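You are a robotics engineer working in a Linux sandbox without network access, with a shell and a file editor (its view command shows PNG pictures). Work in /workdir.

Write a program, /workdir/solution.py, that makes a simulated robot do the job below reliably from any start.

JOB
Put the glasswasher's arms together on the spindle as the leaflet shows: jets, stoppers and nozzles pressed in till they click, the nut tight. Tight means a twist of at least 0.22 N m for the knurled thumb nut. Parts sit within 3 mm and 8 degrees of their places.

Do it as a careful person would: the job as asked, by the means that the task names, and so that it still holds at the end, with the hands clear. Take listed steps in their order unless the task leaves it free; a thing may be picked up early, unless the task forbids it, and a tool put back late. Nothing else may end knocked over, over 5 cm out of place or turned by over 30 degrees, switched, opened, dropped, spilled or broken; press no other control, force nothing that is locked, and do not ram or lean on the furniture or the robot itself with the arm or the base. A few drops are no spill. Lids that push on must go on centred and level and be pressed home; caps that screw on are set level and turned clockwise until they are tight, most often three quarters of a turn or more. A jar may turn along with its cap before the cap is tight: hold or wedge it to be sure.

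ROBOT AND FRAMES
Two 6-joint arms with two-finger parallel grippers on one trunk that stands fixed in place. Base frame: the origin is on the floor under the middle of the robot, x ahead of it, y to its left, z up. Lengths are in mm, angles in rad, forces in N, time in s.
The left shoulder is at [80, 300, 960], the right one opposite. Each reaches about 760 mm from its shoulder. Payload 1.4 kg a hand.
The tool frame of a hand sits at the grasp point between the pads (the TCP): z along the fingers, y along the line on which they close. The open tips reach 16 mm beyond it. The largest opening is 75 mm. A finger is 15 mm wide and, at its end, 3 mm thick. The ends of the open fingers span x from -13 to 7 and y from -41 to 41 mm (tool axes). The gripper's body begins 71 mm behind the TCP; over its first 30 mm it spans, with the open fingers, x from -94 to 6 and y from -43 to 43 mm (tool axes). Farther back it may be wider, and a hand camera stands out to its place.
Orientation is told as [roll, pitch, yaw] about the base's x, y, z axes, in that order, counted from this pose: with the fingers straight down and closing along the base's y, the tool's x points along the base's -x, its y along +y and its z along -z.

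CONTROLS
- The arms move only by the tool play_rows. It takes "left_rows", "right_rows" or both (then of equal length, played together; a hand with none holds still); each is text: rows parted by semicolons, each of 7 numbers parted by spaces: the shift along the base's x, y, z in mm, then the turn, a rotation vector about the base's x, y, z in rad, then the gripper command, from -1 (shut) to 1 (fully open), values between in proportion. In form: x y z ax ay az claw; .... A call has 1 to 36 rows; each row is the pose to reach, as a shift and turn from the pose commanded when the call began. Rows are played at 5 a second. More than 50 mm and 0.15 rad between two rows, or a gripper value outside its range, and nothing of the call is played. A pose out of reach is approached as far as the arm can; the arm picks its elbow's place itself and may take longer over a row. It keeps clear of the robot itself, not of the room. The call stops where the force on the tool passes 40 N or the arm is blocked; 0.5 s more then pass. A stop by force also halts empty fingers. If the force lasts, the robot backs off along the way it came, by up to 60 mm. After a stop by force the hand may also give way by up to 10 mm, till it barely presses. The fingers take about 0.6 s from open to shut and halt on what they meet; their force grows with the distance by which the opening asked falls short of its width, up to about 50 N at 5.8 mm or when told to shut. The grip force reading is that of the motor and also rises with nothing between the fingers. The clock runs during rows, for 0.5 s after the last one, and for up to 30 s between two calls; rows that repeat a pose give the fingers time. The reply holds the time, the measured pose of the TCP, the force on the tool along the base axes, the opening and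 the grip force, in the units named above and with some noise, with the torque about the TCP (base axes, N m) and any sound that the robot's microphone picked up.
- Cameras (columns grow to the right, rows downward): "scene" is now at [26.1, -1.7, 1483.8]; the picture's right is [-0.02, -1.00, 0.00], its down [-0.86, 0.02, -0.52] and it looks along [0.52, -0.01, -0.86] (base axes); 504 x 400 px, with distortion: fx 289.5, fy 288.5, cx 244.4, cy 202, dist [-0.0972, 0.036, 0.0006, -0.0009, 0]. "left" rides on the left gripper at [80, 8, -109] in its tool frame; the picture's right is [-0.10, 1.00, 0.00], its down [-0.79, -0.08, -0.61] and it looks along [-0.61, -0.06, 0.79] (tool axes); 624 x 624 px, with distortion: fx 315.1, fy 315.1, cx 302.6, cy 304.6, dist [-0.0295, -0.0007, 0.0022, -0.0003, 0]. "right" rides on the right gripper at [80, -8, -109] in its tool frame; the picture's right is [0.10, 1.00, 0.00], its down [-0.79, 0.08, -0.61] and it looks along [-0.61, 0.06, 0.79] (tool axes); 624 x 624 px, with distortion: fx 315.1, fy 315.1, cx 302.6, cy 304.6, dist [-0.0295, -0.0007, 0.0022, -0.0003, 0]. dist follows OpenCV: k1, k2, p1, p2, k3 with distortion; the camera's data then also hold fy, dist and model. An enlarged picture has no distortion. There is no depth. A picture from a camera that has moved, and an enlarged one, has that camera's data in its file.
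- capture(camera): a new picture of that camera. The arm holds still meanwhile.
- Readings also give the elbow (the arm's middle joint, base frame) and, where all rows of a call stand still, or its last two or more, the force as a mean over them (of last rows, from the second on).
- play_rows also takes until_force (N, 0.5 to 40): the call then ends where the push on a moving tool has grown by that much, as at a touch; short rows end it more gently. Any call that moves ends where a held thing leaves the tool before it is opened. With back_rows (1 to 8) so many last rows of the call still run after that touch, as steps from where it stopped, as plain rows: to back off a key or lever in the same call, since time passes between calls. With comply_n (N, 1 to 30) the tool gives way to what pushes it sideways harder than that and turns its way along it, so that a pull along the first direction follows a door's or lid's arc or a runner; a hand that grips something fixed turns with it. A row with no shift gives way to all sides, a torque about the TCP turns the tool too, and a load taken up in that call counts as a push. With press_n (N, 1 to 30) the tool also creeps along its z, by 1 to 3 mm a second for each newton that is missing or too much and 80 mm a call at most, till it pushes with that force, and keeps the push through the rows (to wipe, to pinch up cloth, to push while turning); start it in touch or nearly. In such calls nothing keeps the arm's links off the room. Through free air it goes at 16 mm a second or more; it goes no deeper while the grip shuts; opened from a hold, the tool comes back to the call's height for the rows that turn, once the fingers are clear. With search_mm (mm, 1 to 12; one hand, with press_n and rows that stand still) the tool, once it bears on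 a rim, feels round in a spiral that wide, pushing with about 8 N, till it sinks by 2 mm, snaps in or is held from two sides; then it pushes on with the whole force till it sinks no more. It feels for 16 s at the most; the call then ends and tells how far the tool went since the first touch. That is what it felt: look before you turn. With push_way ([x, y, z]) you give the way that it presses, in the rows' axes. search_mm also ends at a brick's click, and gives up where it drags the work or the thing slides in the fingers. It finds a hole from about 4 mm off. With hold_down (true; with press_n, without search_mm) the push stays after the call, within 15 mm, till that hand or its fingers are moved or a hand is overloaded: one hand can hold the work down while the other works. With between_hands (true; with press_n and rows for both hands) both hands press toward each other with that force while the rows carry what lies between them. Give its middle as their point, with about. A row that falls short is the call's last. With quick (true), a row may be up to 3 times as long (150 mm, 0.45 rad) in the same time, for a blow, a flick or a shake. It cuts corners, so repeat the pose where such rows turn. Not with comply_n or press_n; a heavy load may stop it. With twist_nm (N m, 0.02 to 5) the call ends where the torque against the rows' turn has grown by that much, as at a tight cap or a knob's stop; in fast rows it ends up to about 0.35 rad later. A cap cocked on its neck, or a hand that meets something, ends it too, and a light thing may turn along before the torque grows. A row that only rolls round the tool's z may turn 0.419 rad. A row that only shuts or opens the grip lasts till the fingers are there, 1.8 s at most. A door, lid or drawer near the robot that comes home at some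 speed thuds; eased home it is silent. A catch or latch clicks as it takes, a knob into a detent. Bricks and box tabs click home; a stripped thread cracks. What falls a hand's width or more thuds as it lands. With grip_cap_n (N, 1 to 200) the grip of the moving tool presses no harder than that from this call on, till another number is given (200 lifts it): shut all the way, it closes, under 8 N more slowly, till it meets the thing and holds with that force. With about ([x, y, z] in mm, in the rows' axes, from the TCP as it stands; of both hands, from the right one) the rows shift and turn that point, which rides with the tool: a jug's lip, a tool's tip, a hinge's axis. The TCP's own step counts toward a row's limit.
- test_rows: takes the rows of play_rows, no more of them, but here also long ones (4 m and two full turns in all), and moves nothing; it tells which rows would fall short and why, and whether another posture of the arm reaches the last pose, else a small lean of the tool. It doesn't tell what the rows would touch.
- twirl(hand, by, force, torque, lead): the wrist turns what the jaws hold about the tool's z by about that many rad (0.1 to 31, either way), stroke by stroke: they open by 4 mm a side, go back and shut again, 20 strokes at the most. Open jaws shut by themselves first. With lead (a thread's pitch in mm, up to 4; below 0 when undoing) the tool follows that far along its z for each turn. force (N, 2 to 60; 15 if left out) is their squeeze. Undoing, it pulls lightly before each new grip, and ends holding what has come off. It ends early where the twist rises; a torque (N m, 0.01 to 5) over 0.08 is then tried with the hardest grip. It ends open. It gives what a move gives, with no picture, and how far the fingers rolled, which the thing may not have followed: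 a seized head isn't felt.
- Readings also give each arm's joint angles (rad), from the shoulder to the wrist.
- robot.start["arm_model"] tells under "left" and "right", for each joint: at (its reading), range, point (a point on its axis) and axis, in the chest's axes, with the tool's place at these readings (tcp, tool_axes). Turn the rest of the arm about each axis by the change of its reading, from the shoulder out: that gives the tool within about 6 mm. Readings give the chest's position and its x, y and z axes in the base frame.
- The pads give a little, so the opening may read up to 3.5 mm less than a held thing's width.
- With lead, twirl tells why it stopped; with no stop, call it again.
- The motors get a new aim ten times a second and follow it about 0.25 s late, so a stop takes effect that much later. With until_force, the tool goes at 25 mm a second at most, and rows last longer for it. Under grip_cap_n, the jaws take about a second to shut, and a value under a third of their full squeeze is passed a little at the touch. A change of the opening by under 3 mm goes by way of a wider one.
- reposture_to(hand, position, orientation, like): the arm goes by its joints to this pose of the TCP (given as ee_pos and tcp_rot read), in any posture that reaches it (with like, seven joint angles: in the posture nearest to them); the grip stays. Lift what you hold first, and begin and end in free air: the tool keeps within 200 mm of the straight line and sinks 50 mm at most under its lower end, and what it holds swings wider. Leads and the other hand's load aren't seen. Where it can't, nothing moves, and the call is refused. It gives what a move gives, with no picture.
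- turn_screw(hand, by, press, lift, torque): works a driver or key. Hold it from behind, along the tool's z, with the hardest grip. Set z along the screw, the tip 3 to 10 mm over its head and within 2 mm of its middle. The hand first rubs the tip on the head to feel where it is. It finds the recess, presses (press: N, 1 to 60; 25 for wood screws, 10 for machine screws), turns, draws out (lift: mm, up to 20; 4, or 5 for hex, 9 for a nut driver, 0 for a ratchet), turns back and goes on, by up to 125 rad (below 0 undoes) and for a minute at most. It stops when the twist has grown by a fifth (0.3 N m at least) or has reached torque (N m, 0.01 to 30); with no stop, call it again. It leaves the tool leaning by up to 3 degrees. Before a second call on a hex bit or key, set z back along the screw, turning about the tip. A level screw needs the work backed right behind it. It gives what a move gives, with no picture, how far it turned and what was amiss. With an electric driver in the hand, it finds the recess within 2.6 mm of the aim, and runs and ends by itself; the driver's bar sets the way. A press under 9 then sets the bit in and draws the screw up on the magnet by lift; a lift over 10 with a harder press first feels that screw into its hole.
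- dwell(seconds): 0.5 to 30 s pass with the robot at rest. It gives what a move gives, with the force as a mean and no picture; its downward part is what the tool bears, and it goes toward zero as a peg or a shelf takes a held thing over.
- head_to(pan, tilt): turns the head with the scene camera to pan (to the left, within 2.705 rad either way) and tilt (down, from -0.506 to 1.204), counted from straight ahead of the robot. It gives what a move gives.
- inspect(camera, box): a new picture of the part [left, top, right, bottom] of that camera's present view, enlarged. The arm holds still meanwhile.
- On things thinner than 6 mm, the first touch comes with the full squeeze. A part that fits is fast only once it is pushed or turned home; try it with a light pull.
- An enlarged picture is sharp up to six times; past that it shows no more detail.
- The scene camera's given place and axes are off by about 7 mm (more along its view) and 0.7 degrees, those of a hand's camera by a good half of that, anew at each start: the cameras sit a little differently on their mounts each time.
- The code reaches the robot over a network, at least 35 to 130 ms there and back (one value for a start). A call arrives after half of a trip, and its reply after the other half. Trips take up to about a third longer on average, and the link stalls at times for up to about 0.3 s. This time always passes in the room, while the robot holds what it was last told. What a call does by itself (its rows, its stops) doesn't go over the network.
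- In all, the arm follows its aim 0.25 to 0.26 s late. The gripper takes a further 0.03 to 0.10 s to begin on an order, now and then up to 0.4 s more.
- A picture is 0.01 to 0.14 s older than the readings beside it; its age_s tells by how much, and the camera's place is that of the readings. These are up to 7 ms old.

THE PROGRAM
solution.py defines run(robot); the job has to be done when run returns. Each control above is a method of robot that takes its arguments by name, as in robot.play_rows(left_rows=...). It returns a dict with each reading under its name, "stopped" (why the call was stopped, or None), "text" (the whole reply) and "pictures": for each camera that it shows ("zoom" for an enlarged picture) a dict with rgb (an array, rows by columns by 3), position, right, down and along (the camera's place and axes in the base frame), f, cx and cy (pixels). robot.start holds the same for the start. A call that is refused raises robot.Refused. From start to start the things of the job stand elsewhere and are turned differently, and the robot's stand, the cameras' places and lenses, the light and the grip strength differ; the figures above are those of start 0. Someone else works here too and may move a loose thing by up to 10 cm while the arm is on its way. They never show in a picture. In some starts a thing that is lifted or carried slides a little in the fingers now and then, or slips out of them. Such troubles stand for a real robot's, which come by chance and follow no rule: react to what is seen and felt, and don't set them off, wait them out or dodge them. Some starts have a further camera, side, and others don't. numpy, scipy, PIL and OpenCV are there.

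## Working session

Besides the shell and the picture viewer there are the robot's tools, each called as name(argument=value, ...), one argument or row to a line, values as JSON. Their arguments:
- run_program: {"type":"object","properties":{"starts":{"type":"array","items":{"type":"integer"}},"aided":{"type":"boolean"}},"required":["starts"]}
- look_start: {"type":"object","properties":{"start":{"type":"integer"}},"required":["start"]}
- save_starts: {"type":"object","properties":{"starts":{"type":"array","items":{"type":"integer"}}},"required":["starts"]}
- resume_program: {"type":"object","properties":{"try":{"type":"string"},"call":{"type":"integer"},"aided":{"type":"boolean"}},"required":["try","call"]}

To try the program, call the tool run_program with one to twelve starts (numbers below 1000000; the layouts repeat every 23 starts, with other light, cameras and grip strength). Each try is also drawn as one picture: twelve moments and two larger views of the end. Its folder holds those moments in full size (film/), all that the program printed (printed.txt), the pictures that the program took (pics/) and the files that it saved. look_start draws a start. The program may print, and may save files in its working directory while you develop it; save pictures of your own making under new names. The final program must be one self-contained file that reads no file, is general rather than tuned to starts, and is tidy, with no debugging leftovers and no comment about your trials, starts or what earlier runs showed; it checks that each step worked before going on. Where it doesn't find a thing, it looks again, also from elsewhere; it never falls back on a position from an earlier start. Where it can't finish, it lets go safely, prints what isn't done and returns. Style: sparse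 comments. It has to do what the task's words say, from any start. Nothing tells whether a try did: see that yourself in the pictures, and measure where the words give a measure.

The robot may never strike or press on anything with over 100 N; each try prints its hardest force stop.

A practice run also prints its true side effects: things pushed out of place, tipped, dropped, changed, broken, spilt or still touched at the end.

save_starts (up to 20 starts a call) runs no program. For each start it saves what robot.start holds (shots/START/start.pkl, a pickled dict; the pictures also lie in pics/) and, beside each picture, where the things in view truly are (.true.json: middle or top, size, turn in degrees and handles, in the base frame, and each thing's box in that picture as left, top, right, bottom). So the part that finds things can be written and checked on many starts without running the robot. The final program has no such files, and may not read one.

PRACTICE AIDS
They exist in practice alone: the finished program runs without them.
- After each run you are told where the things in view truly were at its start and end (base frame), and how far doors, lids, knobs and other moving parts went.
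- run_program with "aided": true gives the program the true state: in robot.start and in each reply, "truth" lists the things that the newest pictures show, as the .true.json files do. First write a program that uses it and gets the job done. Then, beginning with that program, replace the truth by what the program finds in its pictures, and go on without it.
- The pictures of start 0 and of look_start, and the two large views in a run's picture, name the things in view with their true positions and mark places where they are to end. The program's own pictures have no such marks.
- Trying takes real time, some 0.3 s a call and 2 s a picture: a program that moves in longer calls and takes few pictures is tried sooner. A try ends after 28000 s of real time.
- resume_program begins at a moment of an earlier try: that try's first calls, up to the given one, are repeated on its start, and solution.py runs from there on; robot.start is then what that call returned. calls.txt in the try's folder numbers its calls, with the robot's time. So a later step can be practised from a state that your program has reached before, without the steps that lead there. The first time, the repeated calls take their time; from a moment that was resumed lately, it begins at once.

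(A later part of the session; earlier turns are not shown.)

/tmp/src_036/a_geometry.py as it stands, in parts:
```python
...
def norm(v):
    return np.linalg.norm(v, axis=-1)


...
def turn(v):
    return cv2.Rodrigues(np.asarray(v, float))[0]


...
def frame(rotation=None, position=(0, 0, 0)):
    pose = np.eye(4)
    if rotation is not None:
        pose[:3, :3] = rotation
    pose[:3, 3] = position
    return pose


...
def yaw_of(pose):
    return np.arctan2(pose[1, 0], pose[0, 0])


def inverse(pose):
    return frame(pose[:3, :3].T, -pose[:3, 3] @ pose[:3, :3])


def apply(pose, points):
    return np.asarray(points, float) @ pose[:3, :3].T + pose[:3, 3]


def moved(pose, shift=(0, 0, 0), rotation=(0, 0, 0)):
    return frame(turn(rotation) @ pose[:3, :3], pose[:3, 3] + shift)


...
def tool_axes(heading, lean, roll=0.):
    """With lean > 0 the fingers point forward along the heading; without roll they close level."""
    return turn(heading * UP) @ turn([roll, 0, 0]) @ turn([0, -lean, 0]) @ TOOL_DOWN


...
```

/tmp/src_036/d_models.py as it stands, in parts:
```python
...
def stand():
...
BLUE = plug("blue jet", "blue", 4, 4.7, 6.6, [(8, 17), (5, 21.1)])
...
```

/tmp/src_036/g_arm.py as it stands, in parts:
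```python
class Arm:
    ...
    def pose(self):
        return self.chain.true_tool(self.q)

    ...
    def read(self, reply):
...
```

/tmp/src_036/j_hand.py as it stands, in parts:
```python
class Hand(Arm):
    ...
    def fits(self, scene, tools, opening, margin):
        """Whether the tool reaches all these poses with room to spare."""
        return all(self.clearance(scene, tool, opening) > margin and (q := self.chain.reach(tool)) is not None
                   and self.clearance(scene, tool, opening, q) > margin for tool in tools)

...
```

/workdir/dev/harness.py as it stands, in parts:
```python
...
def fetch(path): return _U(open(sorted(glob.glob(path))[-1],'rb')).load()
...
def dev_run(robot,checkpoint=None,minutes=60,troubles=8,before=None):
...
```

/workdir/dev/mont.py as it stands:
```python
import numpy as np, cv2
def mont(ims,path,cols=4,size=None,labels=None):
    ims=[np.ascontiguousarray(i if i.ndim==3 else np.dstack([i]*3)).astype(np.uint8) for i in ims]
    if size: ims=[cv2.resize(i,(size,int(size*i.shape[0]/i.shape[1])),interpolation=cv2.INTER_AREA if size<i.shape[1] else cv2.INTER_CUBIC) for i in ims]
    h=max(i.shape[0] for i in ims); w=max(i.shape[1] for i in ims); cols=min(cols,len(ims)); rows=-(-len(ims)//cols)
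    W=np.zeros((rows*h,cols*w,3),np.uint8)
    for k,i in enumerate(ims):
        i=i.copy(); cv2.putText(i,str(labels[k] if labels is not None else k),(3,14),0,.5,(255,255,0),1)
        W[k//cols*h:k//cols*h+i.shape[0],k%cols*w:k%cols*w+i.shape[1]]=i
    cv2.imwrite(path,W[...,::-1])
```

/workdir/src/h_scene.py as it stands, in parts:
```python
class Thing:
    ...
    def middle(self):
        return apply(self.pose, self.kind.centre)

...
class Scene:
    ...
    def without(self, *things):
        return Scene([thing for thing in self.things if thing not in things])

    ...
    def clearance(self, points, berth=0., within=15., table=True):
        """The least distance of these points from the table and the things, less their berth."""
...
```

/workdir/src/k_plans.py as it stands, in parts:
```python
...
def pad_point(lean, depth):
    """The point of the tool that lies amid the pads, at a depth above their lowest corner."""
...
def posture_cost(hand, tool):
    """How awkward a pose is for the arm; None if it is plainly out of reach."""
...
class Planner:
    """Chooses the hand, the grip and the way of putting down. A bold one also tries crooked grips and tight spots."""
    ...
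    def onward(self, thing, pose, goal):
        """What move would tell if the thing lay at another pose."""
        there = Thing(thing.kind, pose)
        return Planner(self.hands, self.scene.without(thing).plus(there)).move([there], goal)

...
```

View /tmp/m.png

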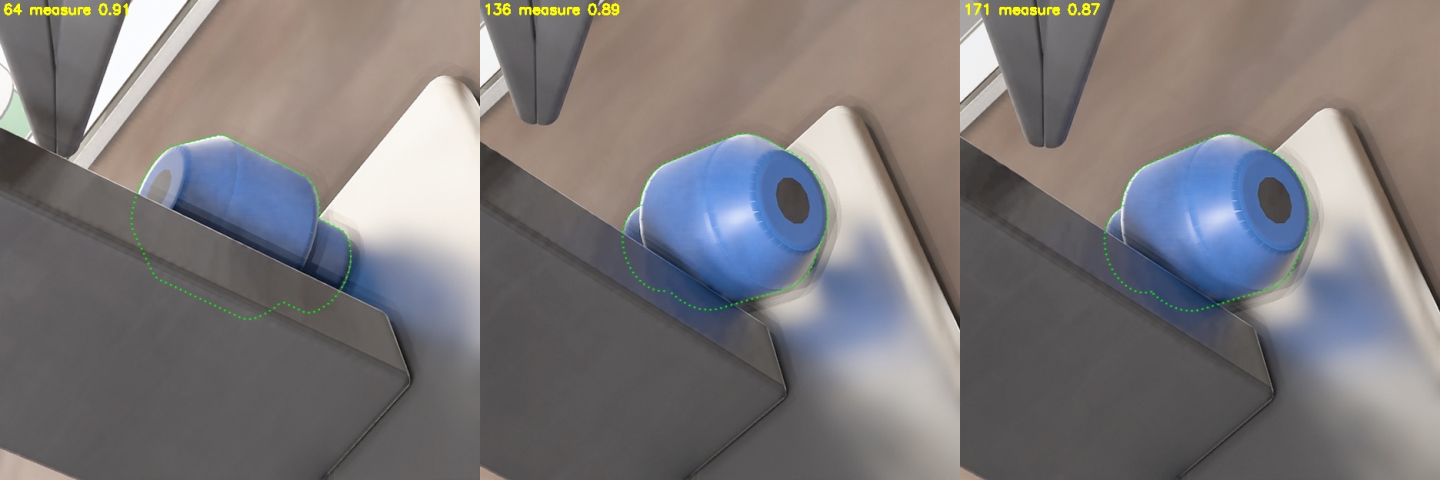

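```bash
cd /workdir && cat src/d_models.py; cat > /tmp/t1.py <<'EOF'
exec(open('/workdir/dev/lib.py').read())
j=fetch('runs/036_start9/keep/0056_step.pkl')
t=min(j.scene.of(BLUE),key=lambda t:norm(t.middle[:2]-[645,-161]))
print(apply(inverse(j.stand.pose),t.middle), j.stand.pose[:3,3], yaw_of(j.stand.pose)/DEG)
others=j.scene.without(t)
print('gap',others.clearance(apply(t.pose,t.kind.skin)[apply(t.pose,t.kind.skin)[:,2]>750]))
h=j.hands[1]
for d in range(0,360,30):
    way=turn(d*DEG*UP)@[1,0,0]; best=(-99,)
    for heading,lean,roll in product(HEADINGS,Planner.LEANS,(0,20,-20,35,-35,50,-50,60,-60,70,-70)):
        axes,tip=tool_axes(heading,lean,roll*DEG),pad_point(lean,.3)
        at=lambda s:frame(axes,np.r_[t.middle[:2],751]+s*way-axes@tip)
        if posture_cost(h,at(-14)) is None or not h.fits(j.scene,[at(-14)],0,.5): continue
        s=-14
        while s<30 and h.fits(others,[at(s+3)],0,.7): s+=3
        if s>best[0]: best=(s,heading/DEG,lean/DEG,roll)
    print(d,np.round(best),[bool(Planner(j.hands,j.scene,bold=True).onward(t,moved(t.pose,l*way),None)) for l in (10,15,20,30)],flush=True)
EOF
time python3 /tmp/t1.py
```

```text
@lru_cache(64)
def gripper_at(opening):
    waist = [(6, 0, -10.5), (6, 8.1, -10.5), (-24, 0, -10.5), (-32, 5.5, -10.5)]
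    tip = [(6, 0, 16), (6, 2.8, 16.4), (-5.3, 0, 16), (-9, 2.8, 15.5), (-18, 0, 1), *waist]
    blade = [(6, 0, -52), (6, 25, -52), (-50, 0, -52), (-94, 22, -52), (-62, 12, -32), *waist]
    root = [(x, y, z) for x in (-94, 6) for y in (3, 26) for z in (-50, -69)]
    solids = [Solid((np.array(piece) + [0, opening / 2, 0]) * [1, side, 1], "black")
              for piece in (tip, blade, root) for side in (-1, 1)]
    camera = box((-12, 12), (-20, 20), (-12, 12), None).points @ turn([0, 37.7 * DEG, 0]) + [87, 0, -118.5]
    return solids + [box((-94, 7), (-43, 43), (-61, -88), None), box((-94, -70), (-43, 43), (-88, -110), None),
                     lathe([(30, -88), (30, -185)], None, x=-44), box((-20, 85), (-12, 12), (-116, -129), None),
                     Solid(camera, None)]


def gripper(opening):
    """The gripper's pieces in the tool frame: fingertips, blades, roots, body, and last the camera."""
    return gripper_at(round(opening * 5) / 5)


@lru_cache(1)
def gripper_skin():
    """Points on the shut gripper, the way each moves as it opens, and the berth each is given."""
    pieces = zip(gripper(0), [2.5] * 2 + [7] * 2 + [11] * 7, [-1, 1] * 3 + [0] * 5)
    skins = [(solid.skin(spacing), way) for solid, spacing, way in pieces]
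    points = np.vstack([skin for skin, _ in skins])
    ways = np.concatenate([np.full(len(skin), way) for skin, way in skins])
    return points, ways[:, None] * vec(0, .5, 0), np.clip((4 - points[:, 2]) / 15, 0, 4)


class Kind:
    """A kind of thing. Its frame stands on its foot; a long thing lies along x."""

    def __init__(self, name, colour, solids, count=1, waist=None, stem=0., sockets=(), weight=0.):
        self.name, self.colour, self.solids, self.count, self.weight = name, colour, solids, count, weight
        self.waist, self.stem, self.sockets = waist, stem, sockets  # waist: the heights fit to be gripped
        points = np.vstack([solid.points for solid in solids])
        self.height, self.radius = points[:, 2].max(), norm(points[:, :2]).max()
        self.centre, self.half = (points.max(0) + points.min(0)) / 2, np.ptp(points, axis=0) / 2
        self.round = self.radius < 20

    @cached_property
    def skin(self):
        return np.vstack([solid.skin(4 if self.round else 7) for solid in self.solids])


def plug(name, colour, count, stem, shoulder, profile):
    peg = lathe([(stem - .7, 0), (stem, .7), (stem, shoulder + .4)], colour)
    body = lathe([(profile[0][0] - .6, shoulder), (profile[0][0], shoulder + .6), *profile], colour)
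    return Kind(name, colour, [peg, body], count, (shoulder + .6, profile[0][1]), shoulder)


def wash_arm():
    sockets = [(side * x, 26.) for x in (50, 83, 116, 149) for side in (-1, 1)]
    rings = [disc(11.2, 17.4, z, "grey", x, 6.7, 1.2) if abs(x) > 140 else disc(9.5, 17.4, z, "grey", x, 4.95, 1.2)
             for x, z in sockets]
    return Kind("wash arm", "grey", [bar([(139, 17), (167, 12)], 0, 18, 3, "grey"),
                                     disc(22, 0, 22, "grey", bore=6.6), *rings],
                waist=(1, 17), sockets=sockets, weight=1.2)


def rinse_arm():
    sockets = [(side * x, 23.) for x in (60.5, 116) for side in (-1, 1)]
    rings = [disc(7, 15.4, z, "", x, 4) for x, z in sockets]
    return Kind("rinse arm", "grey", [bar([(135, 6.7)], 2, 16, 1, ""), disc(17, 0, 18, "", bore=6.7), *rings],
                waist=(3, 15), sockets=sockets, weight=1.8)


def stand():
    solids = [bar([(30, 150)], 0, 5, 1.5, "grey"), bar([(115, 30)], 0, 5, 1.5, "grey"), disc(22, 4, 19.5, ""),
              lathe([(6, 19), (6, 110.5)], ""), lathe([(4.95, 110), (4.95, 128), (3.8, 130)], "")]
    for order, at, half, seat in (([1, 0, 2], 133, 22.7, 30.5), ([0, 1, 2], 88, 12.75, 85.8)):
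        horn = [(half, seat), (half - 4.8, seat), (half - 4.8, seat + 5.5), (half - 1.5, seat + 11), (half, seat + 11)]
        block = [(y, z) for y in (-half, half) for z in (5, seat)]
        for outline in (block, horn, [(-y, z) for y, z in horn]):
            solids += [Solid(np.array([(side * at + x, y, z) for x in (-4.8, 4.8) for y, z in outline])[:, order], "black")
                       for side in (-1, 1)]
    bolts = [lathe([(5, 4), (5, 8)], None, x, y) for x, y in ((55, 0), (-55, 0), (0, 70), (0, -70))]
    return Kind("stand", "grey", solids + bolts)


BLUE = plug("blue jet", "blue", 4, 4.7, 6.6, [(8, 17), (5, 21.1)])
YELLOW = plug("yellow jet", "yellow", 2, 4.7, 6.6, [(8, 17), (5, 21.1)])
NOZZLE = plug("nozzle", "red", 4, 3.65, 6, [(7, 16.2), (3.6, 21)])
STOPPER = plug("stopper", "black", 2, 6.45, 7, [(10.45, 17.2), (9, 18.8)])
BUSH = Kind("bush", "white", [disc(16, 0, 12, "white", bore=6.5)], 2, (.6, 11.4))
SLEEVE = Kind("sleeve", "green", [disc(12.5, 0, 30, "green", bore=6.5)], 1, (.6, 29.4))
NUT = Kind("nut", "grey", [disc(17.8, 4.3, 18, "", bore=5.1, chamfer=.8, bevel=.8), lathe([(12, 0), (12, 4.5)], None)],
           1, (5, 17.4), weight=1.3)
WASH, RINSE, STAND = wash_arm(), rinse_arm(), stand()
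RACK = Kind("rack", "white", [box((-80, 80), (-100, 100), (1.5, 20), "grey")])
LEAFLET = Kind("leaflet", "white", [box((0, 4), (-212, 212), (0, 300), "grey")])
LEAFLET_LEAN = frame(turn([0, 30 * DEG, 0]))
PLATFORM = Kind("platform", None, [box((-300, 175), (-440, 440), (0, 865), None)])
SPINDLE_TOP = 130.
FIXTURES = [STAND, RACK, LEAFLET]
PARTS = [WASH, RINSE, BLUE, YELLOW, NOZZLE, SLEEVE, BUSH, NUT, STOPPER]


def flipped(kind, pose):
    return pose @ frame(turn([np.pi, 0, 0]), kind.height * UP)


def resting(kind, place, yaw, pitch=0., roll=0.):
    """The pose of a thing thus turned whose middle is over a place and whose lowest point is level with it."""
    axes = turn(yaw * UP) @ turn([0, pitch, 0]) @ turn([roll, 0, 0])
    return frame(axes, place - np.r_[(axes @ kind.centre)[:2], (kind.skin @ axes[2]).min()])
[104.53  -7.51  15.86] [ 540.16 -153.23  740.  ] -0.26701810893090894
gap 3.728151862795883
0 [-99] [False, False, False, False]
30 [-99] [False, False, False, False]
60 [-99] [False, False, False, False]
90 [-99] [False, False, False, False]
120 [-99] [False, False, False, False]
150 [-99] [False, False, False, False]
180 [-99] [False, False, False, False]
210 [-99] [False, False, True, True]
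240 [-14.  15.  30. -60.] [False, False, False, True]
270 [-14.  15.  30. -60.] [False, False, False, True]
300 [-99] [False, False, False, True]
330 [-99] [False, False, False, True]
real	0m44.407s
user	0m44.251s
sys	0m0.184s
```

```bash
cd /workdir && cat dev/sum.sh; for s in 0 4 5 7 11 15; do echo "== $s"; grep -aE "STOP|END" runs/036_start$s/log.txt | cut -c1-150;  grep -a "!! trouble" runs/036_start$s/log.txt | sed -E 's/^\[([0-9]+).*trouble /\1 /' | cut -c1-40 | tr '\n' ';'; echo; done
cat > solution.py <<'EOF'
exec(open('/workdir/dev/lib.py').read())
def run(robot): dev_run(robot,minutes=105,troubles=14)
EOF
rm -rf /tmp/src_040; cp -r src /tmp/src_040
```

```text
#!/bin/bash
# compact account of a run's logs
for f in /workdir/runs/$1_start${2:-*}/log.txt; do echo "## $f" | sed 's,/workdir/runs/,,'; grep -aE "${3:-== fit|!! |relay|review|STOP|END|Error}" $f | cut -c1-${W:-150}; done
== 0
[457 t1014 c254] STOP Hopeless('nut: too many tries')
[458 t1019 c255] END left 5 ['nut'] wall 36.30 MB 236
85 Missing(<<run_path>.Thing object at 0;433 Trouble('out of reach') ^^^^^^^^^^^^;437 Trouble('out of reach') ^^^^^^^^^^^^;440 Trouble('out of reach') ^^^^^^^^^^^^;443 Trouble('out of reach') ^^^^^^^^^^^^;446 Trouble('out of reach') ^^^^^^^^^^^^;448 Trouble('out of reach') ^^^^^^^^^^^^;450 Trouble('out of reach') ^^^^^^^^^^^^;452 Trouble('out of reach') ^^^^^^^^^^^^;454 Trouble('out of reach') ^^^^^^^^^^^^;456 Trouble('out of reach') ^^^^^^^^^^^^;
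== 4
[562 t1262 c355] STOP Hopeless('nut: too many tries')
[563 t1266 c355] END left 5 ['nut'] wall 42.61 MB 233
87 Missing(<<run_path>.Thing object at 0;399 Missing(<<run_path>.Thing object at ;538 Trouble('out of reach') ^^^^^^^^^^^^;542 Trouble('out of reach') ^^^^^^^^^^^^;545 Trouble('out of reach') ^^^^^^^^^^^^;548 Trouble('out of reach') ^^^^^^^^^^^^;551 Trouble('out of reach') ^^^^^^^^^^^^;553 Trouble('out of reach') ^^^^^^^^^^^^;555 Trouble('out of reach') ^^^^^^^^^^^^;557 Trouble('out of reach') ^^^^^^^^^^^^;559 Trouble('out of reach') ^^^^^^^^^^^^;561 Trouble('out of reach') ^^^^^^^^^^^^;
== 5
[818 t1739 c312] END left 0 [] wall 66.05 MB 238
683 Trouble('it does not go in') ~~~~~~~;
== 7
[768 t1601 c290] STOP Hopeless('bush: too many tries')
[769 t1608 c291] END left 6 ['bush'] wall 49.42 MB 232
172 Trouble('no way to put it down') ~~~;293 Trouble('no way to put it down') ~~~;453 Missing(<<run_path>.Thing object at ;486 Missing(<<run_path>.Thing object at ;518 Missing(<<run_path>.Thing object at ;550 Missing(<<run_path>.Thing object at ;582 Missing(<<run_path>.Thing object at ;612 Missing(<<run_path>.Thing object at ;642 Missing(<<run_path>.Thing object at ;673 Missing(<<run_path>.Thing object at ;707 Missing(<<run_path>.Thing object at ;737 Missing(<<run_path>.Thing object at ;768 Missing(<<run_path>.Thing object at ;
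== 11
[486 t1037 c237] STOP Hopeless('nut: too many tries')
[487 t1042 c237] END left 5 ['nut'] wall 35.31 MB 230
388 Missing(<<run_path>.Thing object at ;460 Trouble('out of reach') ^^^^^^^^^^^^;464 Trouble('out of reach') ^^^^^^^^^^^^;467 Trouble('out of reach') ^^^^^^^^^^^^;470 Trouble('out of reach') ^^^^^^^^^^^^;473 Trouble('out of reach') ^^^^^^^^^^^^;476 Trouble('out of reach') ^^^^^^^^^^^^;479 Trouble('out of reach') ^^^^^^^^^^^^;481 Trouble('out of reach') ^^^^^^^^^^^^;483 Trouble('out of reach') ^^^^^^^^^^^^;485 Trouble('out of reach') ^^^^^^^^^^^^;
== 15
[752 t1718 c484] STOP Hopeless('nut: no way to get at it')
[753 t1730 c484] END left 5 ['nut'] wall 56.81 MB 229
100 Missing(<<run_path>.Thing object at ;137 Missing(<<run_path>.Thing object at ;163 Trouble('stopped on the way') ~~~~~~;170 Trouble('it lies otherwise') ~~~~~~~;188 Trouble('no way to put it down') ~~~;213 Missing(<<run_path>.Thing object at ;328 Trouble('it lies otherwise') ~~~~~~~;333 Missing(<<run_path>.Thing object at ;360 Trouble('it lies otherwise') ~~~~~~~;665 Missing(<<run_path>.Thing object at ;689 Missing(<<run_path>.Thing object at ;710 Missing(<<run_path>.Thing object at ;731 Missing(<<run_path>.Thing object at ;
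```

run_program(
  starts=[3,6,8,10,12,13,14,16,18,19,15,7],
  aided=true,
)

```text
start 3: the program ran to its end; ended at 2808 s after 1131 calls; force stops 0; side effects: none; picture: runs/040_start3/film.png
truly, at the start (base frame, mm): plastic wash arm middle [555.0, 251.0, 753.0], turned 1.0 degrees; spacer sleeve middle [414.0, 367.0, 755.0], turned -168.0 degrees; steel rinse arm middle [587.0, 337.0, 751.0], turned 6.0 degrees; bearing bush middle [494.0, 176.0, 746.0], turned 94.0 degrees; bearing bush middle [608.0, 417.0, 746.0], turned -32.0 degrees; knurled thumb nut middle [427.0, 133.0, 749.0], turned 167.0 degrees; yellow wash jet middle [375.0, -77.0, 751.0], turned 88.0 degrees; blue wash jet middle [587.0, -84.0, 756.0], turned 103.0 degrees; blue wash jet middle [405.0, -11.0, 751.0], turned -65.0 degrees; blue wash jet middle [669.0, -376.0, 751.0], turned 100.0 degrees; blue wash jet middle [578.0, -450.0, 751.0], turned 176.0 degrees; yellow wash jet middle [421.0, -307.0, 751.0], turned -162.0 degrees; end stopper middle [464.0, -234.0, 749.0], turned -154.0 degrees; end stopper middle [509.0, -475.0, 749.0], turned -137.0 degrees; red rinse nozzle middle [439.0, -437.0, 751.0], turned -74.0 degrees; red rinse nozzle middle [486.0, -42.0, 751.0], turned 30.0 degrees
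truly, at the end (base frame, mm): plastic wash arm middle [595.0, 0.0, 785.0], turned -90.0 degrees; spacer sleeve middle [594.0, 0.0, 809.0], turned 152.0 degrees; steel rinse arm middle [595.0, 0.0, 836.0], turned 0.0 degrees; bearing bush middle [595.0, 0.0, 848.0], turned 78.0 degrees; bearing bush middle [595.0, 0.0, 766.0], turned -78.0 degrees; knurled thumb nut middle [595.0, 0.0, 863.0], turned 133.0 degrees; yellow wash jet middle [595.0, 116.0, 801.0], turned 119.0 degrees; blue wash jet middle [595.0, 50.0, 801.0], turned 118.0 degrees; blue wash jet middle [594.0, -83.0, 801.0], turned -70.0 degrees; blue wash jet middle [595.0, 83.0, 801.0], turned 119.0 degrees; blue wash jet middle [595.0, -50.0, 801.0], turned -138.0 degrees; yellow wash jet middle [594.0, -116.0, 801.0], turned -149.0 degrees; end stopper middle [595.0, 149.0, 800.0], turned -152.0 degrees; end stopper middle [594.0, -149.0, 800.0], turned -107.0 degrees; red rinse nozzle middle [380.0, -79.0, 747.0], turned -51.0 degrees; red rinse nozzle middle [479.0, -1.0, 852.0], turned 38.0 degrees

start 6: the program ran to its end; ended at 1621 s after 736 calls; force stops 0; side effects: none; picture: runs/040_start6/film.png
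truly, at the start (base frame, mm): plastic wash arm middle [599.0, 205.0, 753.0], turned 6.0 degrees; spacer sleeve middle [591.0, 341.0, 755.0], turned 5.0 degrees; steel rinse arm middle [627.0, 284.0, 751.0], turned 3.0 degrees; bearing bush middle [455.0, 323.0, 746.0], turned -4.0 degrees; bearing bush middle [368.0, 421.0, 746.0], turned -156.0 degrees; knurled thumb nut middle [419.0, 76.0, 749.0], turned -110.0 degrees; yellow wash jet middle [501.0, -508.0, 751.0], turned -62.0 degrees; blue wash jet middle [442.0, -505.0, 751.0], turned -45.0 degrees; blue wash jet middle [469.0, -67.0, 756.0], turned -179.0 degrees; blue wash jet middle [375.0, -377.0, 751.0], turned -31.0 degrees; blue wash jet middle [416.0, -426.0, 751.0], turned 127.0 degrees; yellow wash jet middle [484.0, -122.0, 751.0], turned -64.0 degrees; end stopper middle [335.0, -170.0, 749.0], turned -16.0 degrees; end stopper middle [454.0, -184.0, 749.0], turned -159.0 degrees; red rinse nozzle middle [368.0, -442.0, 751.0], turned -40.0 degrees; red rinse nozzle middle [529.0, -91.0, 756.0], turned 88.0 degrees
truly, at the end (base frame, mm): plastic wash arm middle [544.0, -50.0, 785.0], turned -90.0 degrees; spacer sleeve middle [546.0, -50.0, 809.0], turned -24.0 degrees; steel rinse arm middle [544.0, -50.0, 836.0], turned 0.0 degrees; bearing bush middle [545.0, -51.0, 766.0], turned -34.0 degrees; bearing bush middle [545.0, -50.0, 848.0], turned 160.0 degrees; knurled thumb nut middle [545.0, -50.0, 863.0], turned -142.0 degrees; yellow wash jet middle [545.0, -166.0, 801.0], turned -17.0 degrees; blue wash jet middle [545.0, -133.0, 801.0], turned 0.0 degrees; blue wash jet middle [544.0, 0.0, 801.0], turned -59.0 degrees; blue wash jet middle [545.0, -100.0, 801.0], turned -1.0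 degrees; blue wash jet middle [544.0, 33.0, 801.0], turned 171.0 degrees; yellow wash jet middle [544.0, 66.0, 801.0], turned -65.0 degrees; end stopper middle [544.0, 99.0, 800.0], turned 15.0 degrees; end stopper middle [545.0, -199.0, 800.0], turned -159.0 degrees; red rinse nozzle middle [429.0, -51.0, 851.0], turned 19.0 degrees; red rinse nozzle middle [484.0, -51.0, 851.0], turned 148.0 degrees

start 8: the program ran to its end; ended at 1631 s after 758 calls; force stops 0; side effects: none; picture: runs/040_start8/film.png
truly, at the start (base frame, mm): plastic wash arm middle [539.0, 242.0, 753.0], turned 13.0 degrees; spacer sleeve middle [421.0, 377.0, 755.0], turned -22.0 degrees; steel rinse arm middle [670.0, 464.0, 751.0], turned -123.0 degrees; bearing bush middle [482.0, 455.0, 746.0], turned 16.0 degrees; bearing bush middle [537.0, 359.0, 746.0], turned -11.0 degrees; knurled thumb nut middle [462.0, -26.0, 749.0], turned 177.0 degrees; yellow wash jet middle [403.0, -151.0, 751.0], turned 174.0 degrees; blue wash jet middle [419.0, -110.0, 751.0], turned -64.0 degrees; blue wash jet middle [547.0, -422.0, 751.0], turned 4.0 degrees; blue wash jet middle [619.0, -136.0, 751.0], turned -84.0 degrees; blue wash jet middle [365.0, -95.0, 751.0], turned -99.0 degrees; yellow wash jet middle [600.0, -198.0, 751.0], turned -55.0 degrees; end stopper middle [408.0, -54.0, 749.0], turned 48.0 degrees; end stopper middle [651.0, -333.0, 749.0], turned 77.0 degrees; red rinse nozzle middle [394.0, -283.0, 751.0], turned 177.0 degrees; red rinse nozzle middle [364.0, -26.0, 751.0], turned -56.0 degrees
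truly, at the end (base frame, mm): plastic wash arm middle [545.0, 50.0, 785.0], turned -90.0 degrees; spacer sleeve middle [545.0, 50.0, 809.0], turned -68.0 degrees; steel rinse arm middle [546.0, 50.0, 836.0], turned 180.0 degrees; bearing bush middle [546.0, 50.0, 766.0], turned -29.0 degrees; bearing bush middle [545.0, 50.0, 848.0], turned -42.0 degrees; knurled thumb nut middle [545.0, 50.0, 863.0], turned 151.0 degrees; yellow wash jet middle [545.0, -66.0, 801.0], turned 173.0 degrees; blue wash jet middle [545.0, 100.0, 801.0], turned -48.0 degrees; blue wash jet middle [545.0, 0.0, 801.0], turned 49.0 degrees; blue wash jet middle [544.0, 133.0, 801.0], turned -86.0 degrees; blue wash jet middle [545.0, -33.0, 801.0], turned -100.0 degrees; yellow wash jet middle [544.0, 166.0, 801.0], turned 22.0 degrees; end stopper middle [546.0, -99.0, 800.0], turned 48.0 degrees; end stopper middle [544.0, 199.0, 800.0], turned 135.0 degrees; red rinse nozzle middle [605.0, 49.0, 851.0], turned -168.0 degrees; red rinse nozzle middle [486.0, 50.0, 852.0], turned -71.0 degrees

start 10: the program ran to its end; ended at 2618 s after 1139 calls; force stops 0; side effects: none; picture: runs/040_start10/film.png
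truly, at the start (base frame, mm): plastic wash arm middle [513.0, 252.0, 753.0], turned -2.0 degrees; spacer sleeve middle [396.0, 413.0, 755.0], turned -163.0 degrees; steel rinse arm middle [498.0, 327.0, 751.0], turned 2.0 degrees; bearing bush middle [639.0, 116.0, 746.0], turned -90.0 degrees; bearing bush middle [450.0, 443.0, 746.0], turned -109.0 degrees; knurled thumb nut middle [365.0, 10.0, 749.0], turned 112.0 degrees; yellow wash jet middle [662.0, -327.0, 751.0], turned 28.0 degrees; blue wash jet middle [599.0, -206.0, 751.0], turned -60.0 degrees; blue wash jet middle [477.0, -197.0, 751.0], turned -108.0 degrees; blue wash jet middle [459.0, -69.0, 751.0], turned 167.0 degrees; blue wash jet middle [591.0, -435.0, 751.0], turned 44.0 degrees; yellow wash jet middle [363.0, -134.0, 751.0], turned -3.0 degrees; end stopper middle [405.0, -468.0, 749.0], turned -85.0 degrees; end stopper middle [395.0, -410.0, 749.0], turned -139.0 degrees; red rinse nozzle middle [493.0, 59.0, 751.0], turned -66.0 degrees; red rinse nozzle middle [535.0, 33.0, 756.0], turned -65.0 degrees
truly, at the end (base frame, mm): plastic wash arm middle [545.0, 1.0, 785.0], turned -90.0 degrees; spacer sleeve middle [546.0, 0.0, 809.0], turned 150.0 degrees; steel rinse arm middle [545.0, 0.0, 836.0], turned 0.0 degrees; bearing bush middle [545.0, -1.0, 848.0], turned -106.0 degrees; bearing bush middle [545.0, 0.0, 766.0], turned -152.0 degrees; knurled thumb nut middle [545.0, 0.0, 863.0], turned 92.0 degrees; yellow wash jet middle [545.0, 117.0, 801.0], turned 61.0 degrees; blue wash jet middle [545.0, -82.0, 801.0], turned -74.0 degrees; blue wash jet middle [545.0, 51.0, 801.0], turned -91.0 degrees; blue wash jet middle [545.0, -49.0, 801.0], turned 167.0 degrees; blue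 wash jet middle [545.0, 84.0, 801.0], turned 163.0 degrees; yellow wash jet middle [545.0, -115.0, 801.0], turned -17.0 degrees; end stopper middle [545.0, -148.0, 800.0], turned -39.0 degrees; end stopper middle [545.0, 150.0, 800.0], turned 14.0 degrees; red rinse nozzle middle [430.0, 0.0, 851.0], turned -112.0 degrees; red rinse nozzle middle [605.0, 0.0, 851.0], turned -48.0 degrees

start 12: the program ran to its end; ended at 2224 s after 958 calls; force stops 0; side effects: none; picture: runs/040_start12/film.png
truly, at the start (base frame, mm): plastic wash arm middle [552.0, 214.0, 753.0], turned 172.0 degrees; spacer sleeve middle [475.0, 453.0, 755.0], turned 80.0 degrees; steel rinse arm middle [558.0, 308.0, 751.0], turned -1.0 degrees; bearing bush middle [537.0, 414.0, 746.0], turned 56.0 degrees; bearing bush middle [607.0, 103.0, 746.0], turned -69.0 degrees; knurled thumb nut middle [629.0, -148.0, 749.0], turned -62.0 degrees; yellow wash jet middle [625.0, -54.0, 751.0], turned 78.0 degrees; blue wash jet middle [374.0, 36.0, 751.0], turned -49.0 degrees; blue wash jet middle [364.0, -370.0, 751.0], turned 19.0 degrees; blue wash jet middle [459.0, -443.0, 751.0], turned -11.0 degrees; blue wash jet middle [340.0, 1.0, 751.0], turned -22.0 degrees; end stopper middle [330.0, -208.0, 749.0], turned -124.0 degrees; end stopper middle [627.0, -234.0, 749.0], turned 149.0 degrees; red rinse nozzle middle [674.0, -270.0, 751.0], turned 57.0 degrees; red rinse nozzle middle [495.0, -157.0, 751.0], turned -91.0 degrees; red rinse nozzle middle [408.0, -381.0, 751.0], turned -148.0 degrees
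truly, at the end (base frame, mm): plastic wash arm middle [545.0, -1.0, 785.0], turned 90.0 degrees; spacer sleeve middle [546.0, 0.0, 809.0], turned 36.0 degrees; steel rinse arm middle [545.0, 0.0, 836.0], turned 0.0 degrees; bearing bush middle [545.0, 0.0, 766.0], turned 12.0 degrees; bearing bush middle [546.0, 0.0, 848.0], turned -99.0 degrees; knurled thumb nut middle [545.0, 0.0, 863.0], turned -66.0 degrees; yellow wash jet middle [545.0, -117.0, 801.0], turned 63.0 degrees; blue wash jet middle [545.0, -84.0, 801.0], turned -63.0 degrees; blue wash jet middle [545.0, -51.0, 801.0], turned 65.0 degrees; blue wash jet middle [545.0, 82.0, 801.0], turned 50.0 degrees; blue wash jet middle [545.0, 49.0, 801.0], turned -8.0 degrees; yellow wash jet middle [545.0, 115.0, 801.0], turned 176.0 degrees; end stopper middle [545.0, -150.0, 800.0], turned -122.0 degrees; end stopper middle [545.0, 148.0, 800.0], turned -167.0 degrees; red rinse nozzle middle [430.0, 0.0, 852.0], turned 90.0 degrees; red rinse nozzle middle [485.0, 0.0, 851.0], turned -105.0 degrees

start 13: the program ran to its end; ended at 1628 s after 750 calls; force stops 0; side effects: none; picture: runs/040_start13/film.png
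truly, at the start (base frame, mm): plastic wash arm middle [525.0, 155.0, 753.0], turned -165.0 degrees; spacer sleeve middle [422.0, 268.0, 755.0], turned 17.0 degrees; steel rinse arm middle [656.0, 272.0, 751.0], turned -8.0 degrees; bearing bush middle [411.0, 426.0, 746.0], turned 98.0 degrees; bearing bush middle [380.0, 352.0, 746.0], turned -80.0 degrees; knurled thumb nut middle [396.0, -137.0, 749.0], turned 102.0 degrees; yellow wash jet middle [619.0, -117.0, 751.0], turned 108.0 degrees; blue wash jet middle [414.0, -230.0, 751.0], turned 121.0 degrees; blue wash jet middle [462.0, -300.0, 763.0], turned -87.0 degrees; blue wash jet middle [671.0, -284.0, 751.0], turned -106.0 degrees; blue wash jet middle [561.0, -535.0, 751.0], turned 84.0 degrees; yellow wash jet middle [665.0, -79.0, 751.0], turned 178.0 degrees; end stopper middle [560.0, -493.0, 749.0], turned 65.0 degrees; end stopper middle [602.0, -161.0, 749.0], turned -75.0 degrees; red rinse nozzle middle [332.0, -131.0, 751.0], turned -154.0 degrees; red rinse nozzle middle [510.0, -93.0, 751.0], turned 135.0 degrees
truly, at the end (base frame, mm): plastic wash arm middle [545.0, -51.0, 785.0], turned -90.0 degrees; spacer sleeve middle [545.0, -50.0, 809.0], turned -15.0 degrees; steel rinse arm middle [544.0, -50.0, 836.0], turned 0.0 degrees; bearing bush middle [545.0, -50.0, 766.0], turned 53.0 degrees; bearing bush middle [546.0, -50.0, 848.0], turned -149.0 degrees; knurled thumb nut middle [545.0, -50.0, 863.0], turned 88.0 degrees; yellow wash jet middle [544.0, 65.0, 801.0], turned 138.0 degrees; blue wash jet middle [545.0, -1.0, 801.0], turned 121.0 degrees; blue wash jet middle [545.0, -101.0, 801.0], turned -56.0 degrees; blue wash jet middle [545.0, 32.0, 801.0], turned -75.0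 degrees; blue wash jet middle [545.0, -134.0, 801.0], turned 129.0 degrees; yellow wash jet middle [545.0, -167.0, 801.0], turned 135.0 degrees; end stopper middle [544.0, 98.0, 800.0], turned -160.0 degrees; end stopper middle [546.0, -200.0, 800.0], turned -74.0 degrees; red rinse nozzle middle [484.0, -50.0, 851.0], turned -154.0 degrees; red rinse nozzle middle [659.0, -50.0, 852.0], turned 107.0 degrees

start 14: the program ran to its end; ended at 2393 s after 1005 calls; force stops 0; side effects: none; picture: runs/040_start14/film.png
truly, at the start (base frame, mm): plastic wash arm middle [493.0, 145.0, 753.0], turned -160.0 degrees; spacer sleeve middle [703.0, 340.0, 755.0], turned -145.0 degrees; steel rinse arm middle [472.0, 280.0, 751.0], turned 6.0 degrees; bearing bush middle [646.0, 411.0, 746.0], turned -5.0 degrees; bearing bush middle [490.0, 415.0, 746.0], turned 149.0 degrees; knurled thumb nut middle [363.0, -143.0, 749.0], turned -84.0 degrees; yellow wash jet middle [326.0, -188.0, 751.0], turned 107.0 degrees; blue wash jet middle [626.0, -422.0, 751.0], turned 69.0 degrees; blue wash jet middle [512.0, -51.0, 756.0], turned 4.0 degrees; blue wash jet middle [433.0, -500.0, 751.0], turned 156.0 degrees; blue wash jet middle [547.0, -80.0, 756.0], turned -63.0 degrees; yellow wash jet middle [427.0, -109.0, 751.0], turned -93.0 degrees; end stopper middle [334.0, -285.0, 749.0], turned -26.0 degrees; end stopper middle [551.0, -132.0, 754.0], turned -37.0 degrees; red rinse nozzle middle [515.0, -494.0, 751.0], turned -134.0 degrees; red rinse nozzle middle [669.0, -154.0, 751.0], turned 109.0 degrees
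truly, at the end (base frame, mm): plastic wash arm middle [545.0, -50.0, 785.0], turned -90.0 degrees; spacer sleeve middle [545.0, -50.0, 809.0], turned 153.0 degrees; steel rinse arm middle [545.0, -49.0, 836.0], turned 0.0 degrees; bearing bush middle [545.0, -50.0, 848.0], turned -48.0 degrees; bearing bush middle [545.0, -50.0, 766.0], turned 103.0 degrees; knurled thumb nut middle [545.0, -50.0, 863.0], turned -101.0 degrees; yellow wash jet middle [544.0, 66.0, 801.0], turned -45.0 degrees; blue wash jet middle [545.0, 0.0, 801.0], turned 83.0 degrees; blue wash jet middle [545.0, -133.0, 801.0], turned -146.0 degrees; blue wash jet middle [544.0, 33.0, 801.0], turned -74.0 degrees; blue wash jet middle [545.0, -100.0, 801.0], turned -138.0 degrees; yellow wash jet middle [545.0, -166.0, 801.0], turned -63.0 degrees; end stopper middle [545.0, -199.0, 800.0], turned -10.0 degrees; end stopper middle [544.0, 99.0, 800.0], turned 38.0 degrees; red rinse nozzle middle [605.0, -50.0, 852.0], turned -104.0 degrees; red rinse nozzle middle [430.0, -49.0, 851.0], turned 65.0 degrees

start 16: the program ran to its end; ended at 2200 s after 907 calls; force stops 0; side effects: none; picture: runs/040_start16/film.png
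truly, at the start (base frame, mm): plastic wash arm middle [539.0, 77.0, 753.0], turned 19.0 degrees; spacer sleeve middle [633.0, 375.0, 755.0], turned 92.0 degrees; steel rinse arm middle [590.0, 216.0, 751.0], turned -1.0 degrees; bearing bush middle [487.0, -38.0, 746.0], turned 151.0 degrees; bearing bush middle [366.0, 217.0, 746.0], turned -38.0 degrees; knurled thumb nut middle [369.0, -236.0, 749.0], turned 87.0 degrees; yellow wash jet middle [507.0, -561.0, 751.0], turned -135.0 degrees; blue wash jet middle [464.0, -158.0, 751.0], turned -48.0 degrees; blue wash jet middle [547.0, -157.0, 756.0], turned -109.0 degrees; blue wash jet middle [620.0, -571.0, 751.0], turned 95.0 degrees; blue wash jet middle [501.0, -119.0, 756.0], turned 12.0 degrees; yellow wash jet middle [390.0, -101.0, 751.0], turned 47.0 degrees; end stopper middle [505.0, -190.0, 749.0], turned 66.0 degrees; end stopper middle [360.0, -411.0, 749.0], turned 178.0 degrees; red rinse nozzle middle [585.0, -91.0, 756.0], turned 35.0 degrees; red rinse nozzle middle [588.0, -288.0, 751.0], turned 148.0 degrees
truly, at the end (base frame, mm): plastic wash arm middle [545.0, -101.0, 785.0], turned 90.0 degrees; spacer sleeve middle [545.0, -100.0, 809.0], turned 47.0 degrees; steel rinse arm middle [546.0, -100.0, 836.0], turned 0.0 degrees; bearing bush middle [546.0, -100.0, 848.0], turned 150.0 degrees; bearing bush middle [545.0, -100.0, 766.0], turned -68.0 degrees; knurled thumb nut middle [545.0, -100.0, 863.0], turned 86.0 degrees; yellow wash jet middle [545.0, -217.0, 801.0], turned -89.0 degrees; blue wash jet middle [545.0, -51.0, 801.0], turned -48.0 degrees; blue wash jet middle [545.0, -151.0, 801.0], turned -50.0 degrees; blue wash jet middle [545.0, -184.0, 801.0], turned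 141.0 degrees; blue wash jet middle [545.0, -18.0, 801.0], turned -50.0 degrees; yellow wash jet middle [544.0, 15.0, 801.0], turned 63.0 degrees; end stopper middle [544.0, 48.0, 800.0], turned 96.0 degrees; end stopper middle [545.0, -250.0, 800.0], turned -167.0 degrees; red rinse nozzle middle [661.0, -99.0, 851.0], turned -30.0 degrees; red rinse nozzle middle [486.0, -100.0, 851.0], turned 148.0 degrees

start 18: the program ran to its end; ended at 1913 s after 839 calls; force stops 0; side effects: none; picture: runs/040_start18/film.png
truly, at the start (base frame, mm): plastic wash arm middle [383.0, -3.0, 753.0], turned -93.0 degrees; spacer sleeve middle [613.0, 365.0, 755.0], turned 142.0 degrees; steel rinse arm middle [717.0, 218.0, 751.0], turned 177.0 degrees; bearing bush middle [472.0, 153.0, 746.0], turned 151.0 degrees; bearing bush middle [466.0, 452.0, 746.0], turned -45.0 degrees; knurled thumb nut middle [488.0, -246.0, 749.0], turned 148.0 degrees; yellow wash jet middle [503.0, -46.0, 756.0], turned -32.0 degrees; blue wash jet middle [360.0, -218.0, 751.0], turned -17.0 degrees; blue wash jet middle [421.0, -531.0, 751.0], turned 145.0 degrees; blue wash jet middle [607.0, -202.0, 751.0], turned -21.0 degrees; blue wash jet middle [343.0, -345.0, 751.0], turned -84.0 degrees; yellow wash jet middle [688.0, -429.0, 748.0], turned -101.0 degrees; end stopper middle [369.0, -437.0, 749.0], turned 2.0 degrees; end stopper middle [624.0, -163.0, 749.0], turned 143.0 degrees; red rinse nozzle middle [546.0, -168.0, 756.0], turned -37.0 degrees; red rinse nozzle middle [401.0, -232.0, 751.0], turned -49.0 degrees
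truly, at the end (base frame, mm): plastic wash arm middle [544.0, -51.0, 785.0], turned -90.0 degrees; spacer sleeve middle [545.0, -50.0, 809.0], turned 44.0 degrees; steel rinse arm middle [545.0, -51.0, 836.0], turned 180.0 degrees; bearing bush middle [545.0, -50.0, 766.0], turned 137.0 degrees; bearing bush middle [545.0, -51.0, 848.0], turned -90.0 degrees; knurled thumb nut middle [545.0, -50.0, 863.0], turned 159.0 degrees; yellow wash jet middle [545.0, -167.0, 801.0], turned -75.0 degrees; blue wash jet middle [545.0, -101.0, 801.0], turned -155.0 degrees; blue wash jet middle [545.0, -134.0, 801.0], turned -55.0 degrees; yellow wash jet middle [544.0, 65.0, 801.0], turned -134.0 degrees; end stopper middle [545.0, -200.0, 800.0], turned 47.0 degrees; end stopper middle [544.0, 98.0, 800.0], turned 156.0 degrees; red rinse nozzle middle [485.0, -51.0, 851.0], turned -16.0 degrees; red rinse nozzle middle [430.0, -51.0, 851.0], turned -34.0 degrees; red rinse nozzle middle [660.0, -51.0, 851.0], turned 60.0 degrees; red rinse nozzle middle [605.0, -51.0, 851.0], turned -103.0 degrees

start 19: the program ran to its end; ended at 1615 s after 755 calls; force stops 0; side effects: none; picture: runs/040_start19/film.png
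truly, at the start (base frame, mm): plastic wash arm middle [524.0, 182.0, 753.0], turned -6.0 degrees; spacer sleeve middle [697.0, 389.0, 755.0], turned -51.0 degrees; steel rinse arm middle [508.0, 257.0, 751.0], turned 0.0 degrees; bearing bush middle [442.0, 87.0, 746.0], turned -144.0 degrees; bearing bush middle [393.0, 319.0, 746.0], turned 127.0 degrees; knurled thumb nut middle [638.0, -212.0, 749.0], turned -90.0 degrees; yellow wash jet middle [391.0, -446.0, 751.0], turned -30.0 degrees; blue wash jet middle [341.0, -90.0, 751.0], turned 99.0 degrees; blue wash jet middle [642.0, -268.0, 751.0], turned 79.0 degrees; blue wash jet middle [547.0, -140.0, 756.0], turned -14.0 degrees; blue wash jet middle [393.0, -27.0, 751.0], turned -91.0 degrees; yellow wash jet middle [612.0, -404.0, 751.0], turned -110.0 degrees; end stopper middle [401.0, -394.0, 749.0], turned -105.0 degrees; end stopper middle [406.0, -241.0, 749.0], turned -10.0 degrees; red rinse nozzle middle [412.0, -299.0, 751.0], turned 70.0 degrees; red rinse nozzle middle [638.0, -457.0, 751.0], turned 36.0 degrees
truly, at the end (base frame, mm): plastic wash arm middle [545.0, -50.0, 785.0], turned -90.0 degrees; spacer sleeve middle [545.0, -51.0, 809.0], turned -96.0 degrees; steel rinse arm middle [545.0, -51.0, 836.0], turned 0.0 degrees; bearing bush middle [546.0, -50.0, 766.0], turned -157.0 degrees; bearing bush middle [546.0, -50.0, 848.0], turned 97.0 degrees; knurled thumb nut middle [545.0, -50.0, 863.0], turned -90.0 degrees; yellow wash jet middle [545.0, -166.0, 801.0], turned 15.0 degrees; blue wash jet middle [545.0, -133.0, 801.0], turned 87.0 degrees; blue wash jet middle [545.0, -100.0, 801.0], turned 3.0 degrees; blue wash jet middle [544.0, 0.0, 801.0], turned -76.0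 degrees; yellow wash jet middle [544.0, 66.0, 801.0], turned -79.0 degrees; end stopper middle [545.0, -199.0, 800.0], turned -75.0 degrees; end stopper middle [544.0, 99.0, 800.0], turned 20.0 degrees; red rinse nozzle middle [485.0, -51.0, 851.0], turned 72.0 degrees; red rinse nozzle middle [605.0, -51.0, 851.0], turned 46.0 degrees; red rinse nozzle middle [430.0, -51.0, 851.0], turned 0.0 degrees

start 15: the program ran to its end; ended at 2000 s after 899 calls; force stops 0; side effects: none; picture: runs/040_start15/film.png
truly, at the start (base frame, mm): plastic wash arm middle [527.0, 254.0, 753.0], turned -6.0 degrees; spacer sleeve middle [471.0, 491.0, 755.0], turned -122.0 degrees; steel rinse arm middle [523.0, 358.0, 751.0], turned 0.0 degrees; bearing bush middle [438.0, 116.0, 746.0], turned -148.0 degrees; bearing bush middle [620.0, 417.0, 746.0], turned 81.0 degrees; knurled thumb nut middle [657.0, -40.0, 749.0], turned 51.0 degrees; yellow wash jet middle [529.0, -115.0, 748.0], turned -176.0 degrees; blue wash jet middle [606.0, -76.0, 751.0], turned 130.0 degrees; blue wash jet middle [447.0, -124.0, 751.0], turned -161.0 degrees; blue wash jet middle [519.0, 120.0, 753.0], turned 19.0 degrees; yellow wash jet middle [383.0, -197.0, 751.0], turned 80.0 degrees; end stopper middle [576.0, -403.0, 749.0], turned -64.0 degrees; end stopper middle [371.0, -308.0, 749.0], turned -27.0 degrees; red rinse nozzle middle [497.0, -102.0, 751.0], turned -110.0 degrees; red rinse nozzle middle [395.0, -128.0, 751.0], turned 158.0 degrees; red rinse nozzle middle [648.0, -193.0, 751.0], turned 165.0 degrees
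truly, at the end (base frame, mm): plastic wash arm middle [545.0, 50.0, 785.0], turned -90.0 degrees; spacer sleeve middle [545.0, 49.0, 809.0], turned 178.0 degrees; steel rinse arm middle [545.0, 50.0, 836.0], turned 0.0 degrees; bearing bush middle [545.0, 50.0, 766.0], turned -134.0 degrees; bearing bush middle [546.0, 50.0, 848.0], turned 37.0 degrees; knurled thumb nut middle [545.0, 50.0, 863.0], turned 78.0 degrees; yellow wash jet middle [544.0, 166.0, 801.0], turned -151.0 degrees; blue wash jet middle [545.0, -33.0, 801.0], turned 162.0 degrees; blue wash jet middle [545.0, 0.0, 801.0], turned -130.0 degrees; blue wash jet middle [544.0, 133.0, 801.0], turned -61.0 degrees; yellow wash jet middle [545.0, -66.0, 801.0], turned 95.0 degrees; end stopper middle [544.0, 199.0, 800.0], turned 12.0 degrees; end stopper middle [545.0, -99.0, 800.0], turned -11.0 degrees; red rinse nozzle middle [659.0, 49.0, 851.0], turned 59.0 degrees; red rinse nozzle middle [605.0, 49.0, 852.0], turned -125.0 degrees; red rinse nozzle middle [485.0, 50.0, 851.0], turned 143.0 degrees

start 7: the program ran to its end; ended at 1905 s after 866 calls; force stops 0; side effects: none; picture: runs/040_start7/film.png
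truly, at the start (base frame, mm): plastic wash arm middle [525.0, 235.0, 753.0], turned 0.0 degrees; spacer sleeve middle [411.0, 160.0, 755.0], turned 46.0 degrees; steel rinse arm middle [482.0, 312.0, 751.0], turned 175.0 degrees; bearing bush middle [373.0, 92.0, 746.0], turned -35.0 degrees; bearing bush middle [741.0, 385.0, 746.0], turned 8.0 degrees; knurled thumb nut middle [443.0, -75.0, 749.0], turned -59.0 degrees; yellow wash jet middle [526.0, -464.0, 751.0], turned 50.0 degrees; blue wash jet middle [345.0, -140.0, 751.0], turned 117.0 degrees; blue wash jet middle [595.0, -167.0, 751.0], turned 99.0 degrees; blue wash jet middle [650.0, -345.0, 751.0], turned 73.0 degrees; blue wash jet middle [421.0, -19.0, 751.0], turned 156.0 degrees; yellow wash jet middle [603.0, -303.0, 751.0], turned 135.0 degrees; end stopper middle [423.0, -448.0, 749.0], turned -121.0 degrees; end stopper middle [549.0, -162.0, 749.0], turned 12.0 degrees; red rinse nozzle middle [458.0, -122.0, 751.0], turned 91.0 degrees; red rinse nozzle middle [376.0, -216.0, 751.0], turned -158.0 degrees
truly, at the end (base frame, mm): plastic wash arm middle [545.0, -1.0, 785.0], turned -90.0 degrees; spacer sleeve middle [545.0, -1.0, 809.0], turned 30.0 degrees; steel rinse arm middle [545.0, 0.0, 836.0], turned -180.0 degrees; bearing bush middle [545.0, 0.0, 766.0], turned -41.0 degrees; bearing bush middle [545.0, 0.0, 848.0], turned -22.0 degrees; knurled thumb nut middle [545.0, 0.0, 863.0], turned -73.0 degrees; yellow wash jet middle [545.0, -117.0, 801.0], turned 81.0 degrees; blue wash jet middle [545.0, -51.0, 801.0], turned 117.0 degrees; blue wash jet middle [545.0, -84.0, 801.0], turned 113.0 degrees; blue wash jet middle [544.0, 82.0, 801.0], turned 119.0 degrees; blue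 wash jet middle [545.0, 49.0, 801.0], turned 110.0 degrees; yellow wash jet middle [544.0, 115.0, 801.0], turned 151.0 degrees; end stopper middle [544.0, 148.0, 800.0], turned -45.0 degrees; end stopper middle [545.0, -150.0, 800.0], turned -48.0 degrees; red rinse nozzle middle [605.0, 0.0, 851.0], turned 76.0 degrees; red rinse nozzle middle [485.0, 0.0, 851.0], turned -172.0 degrees
```

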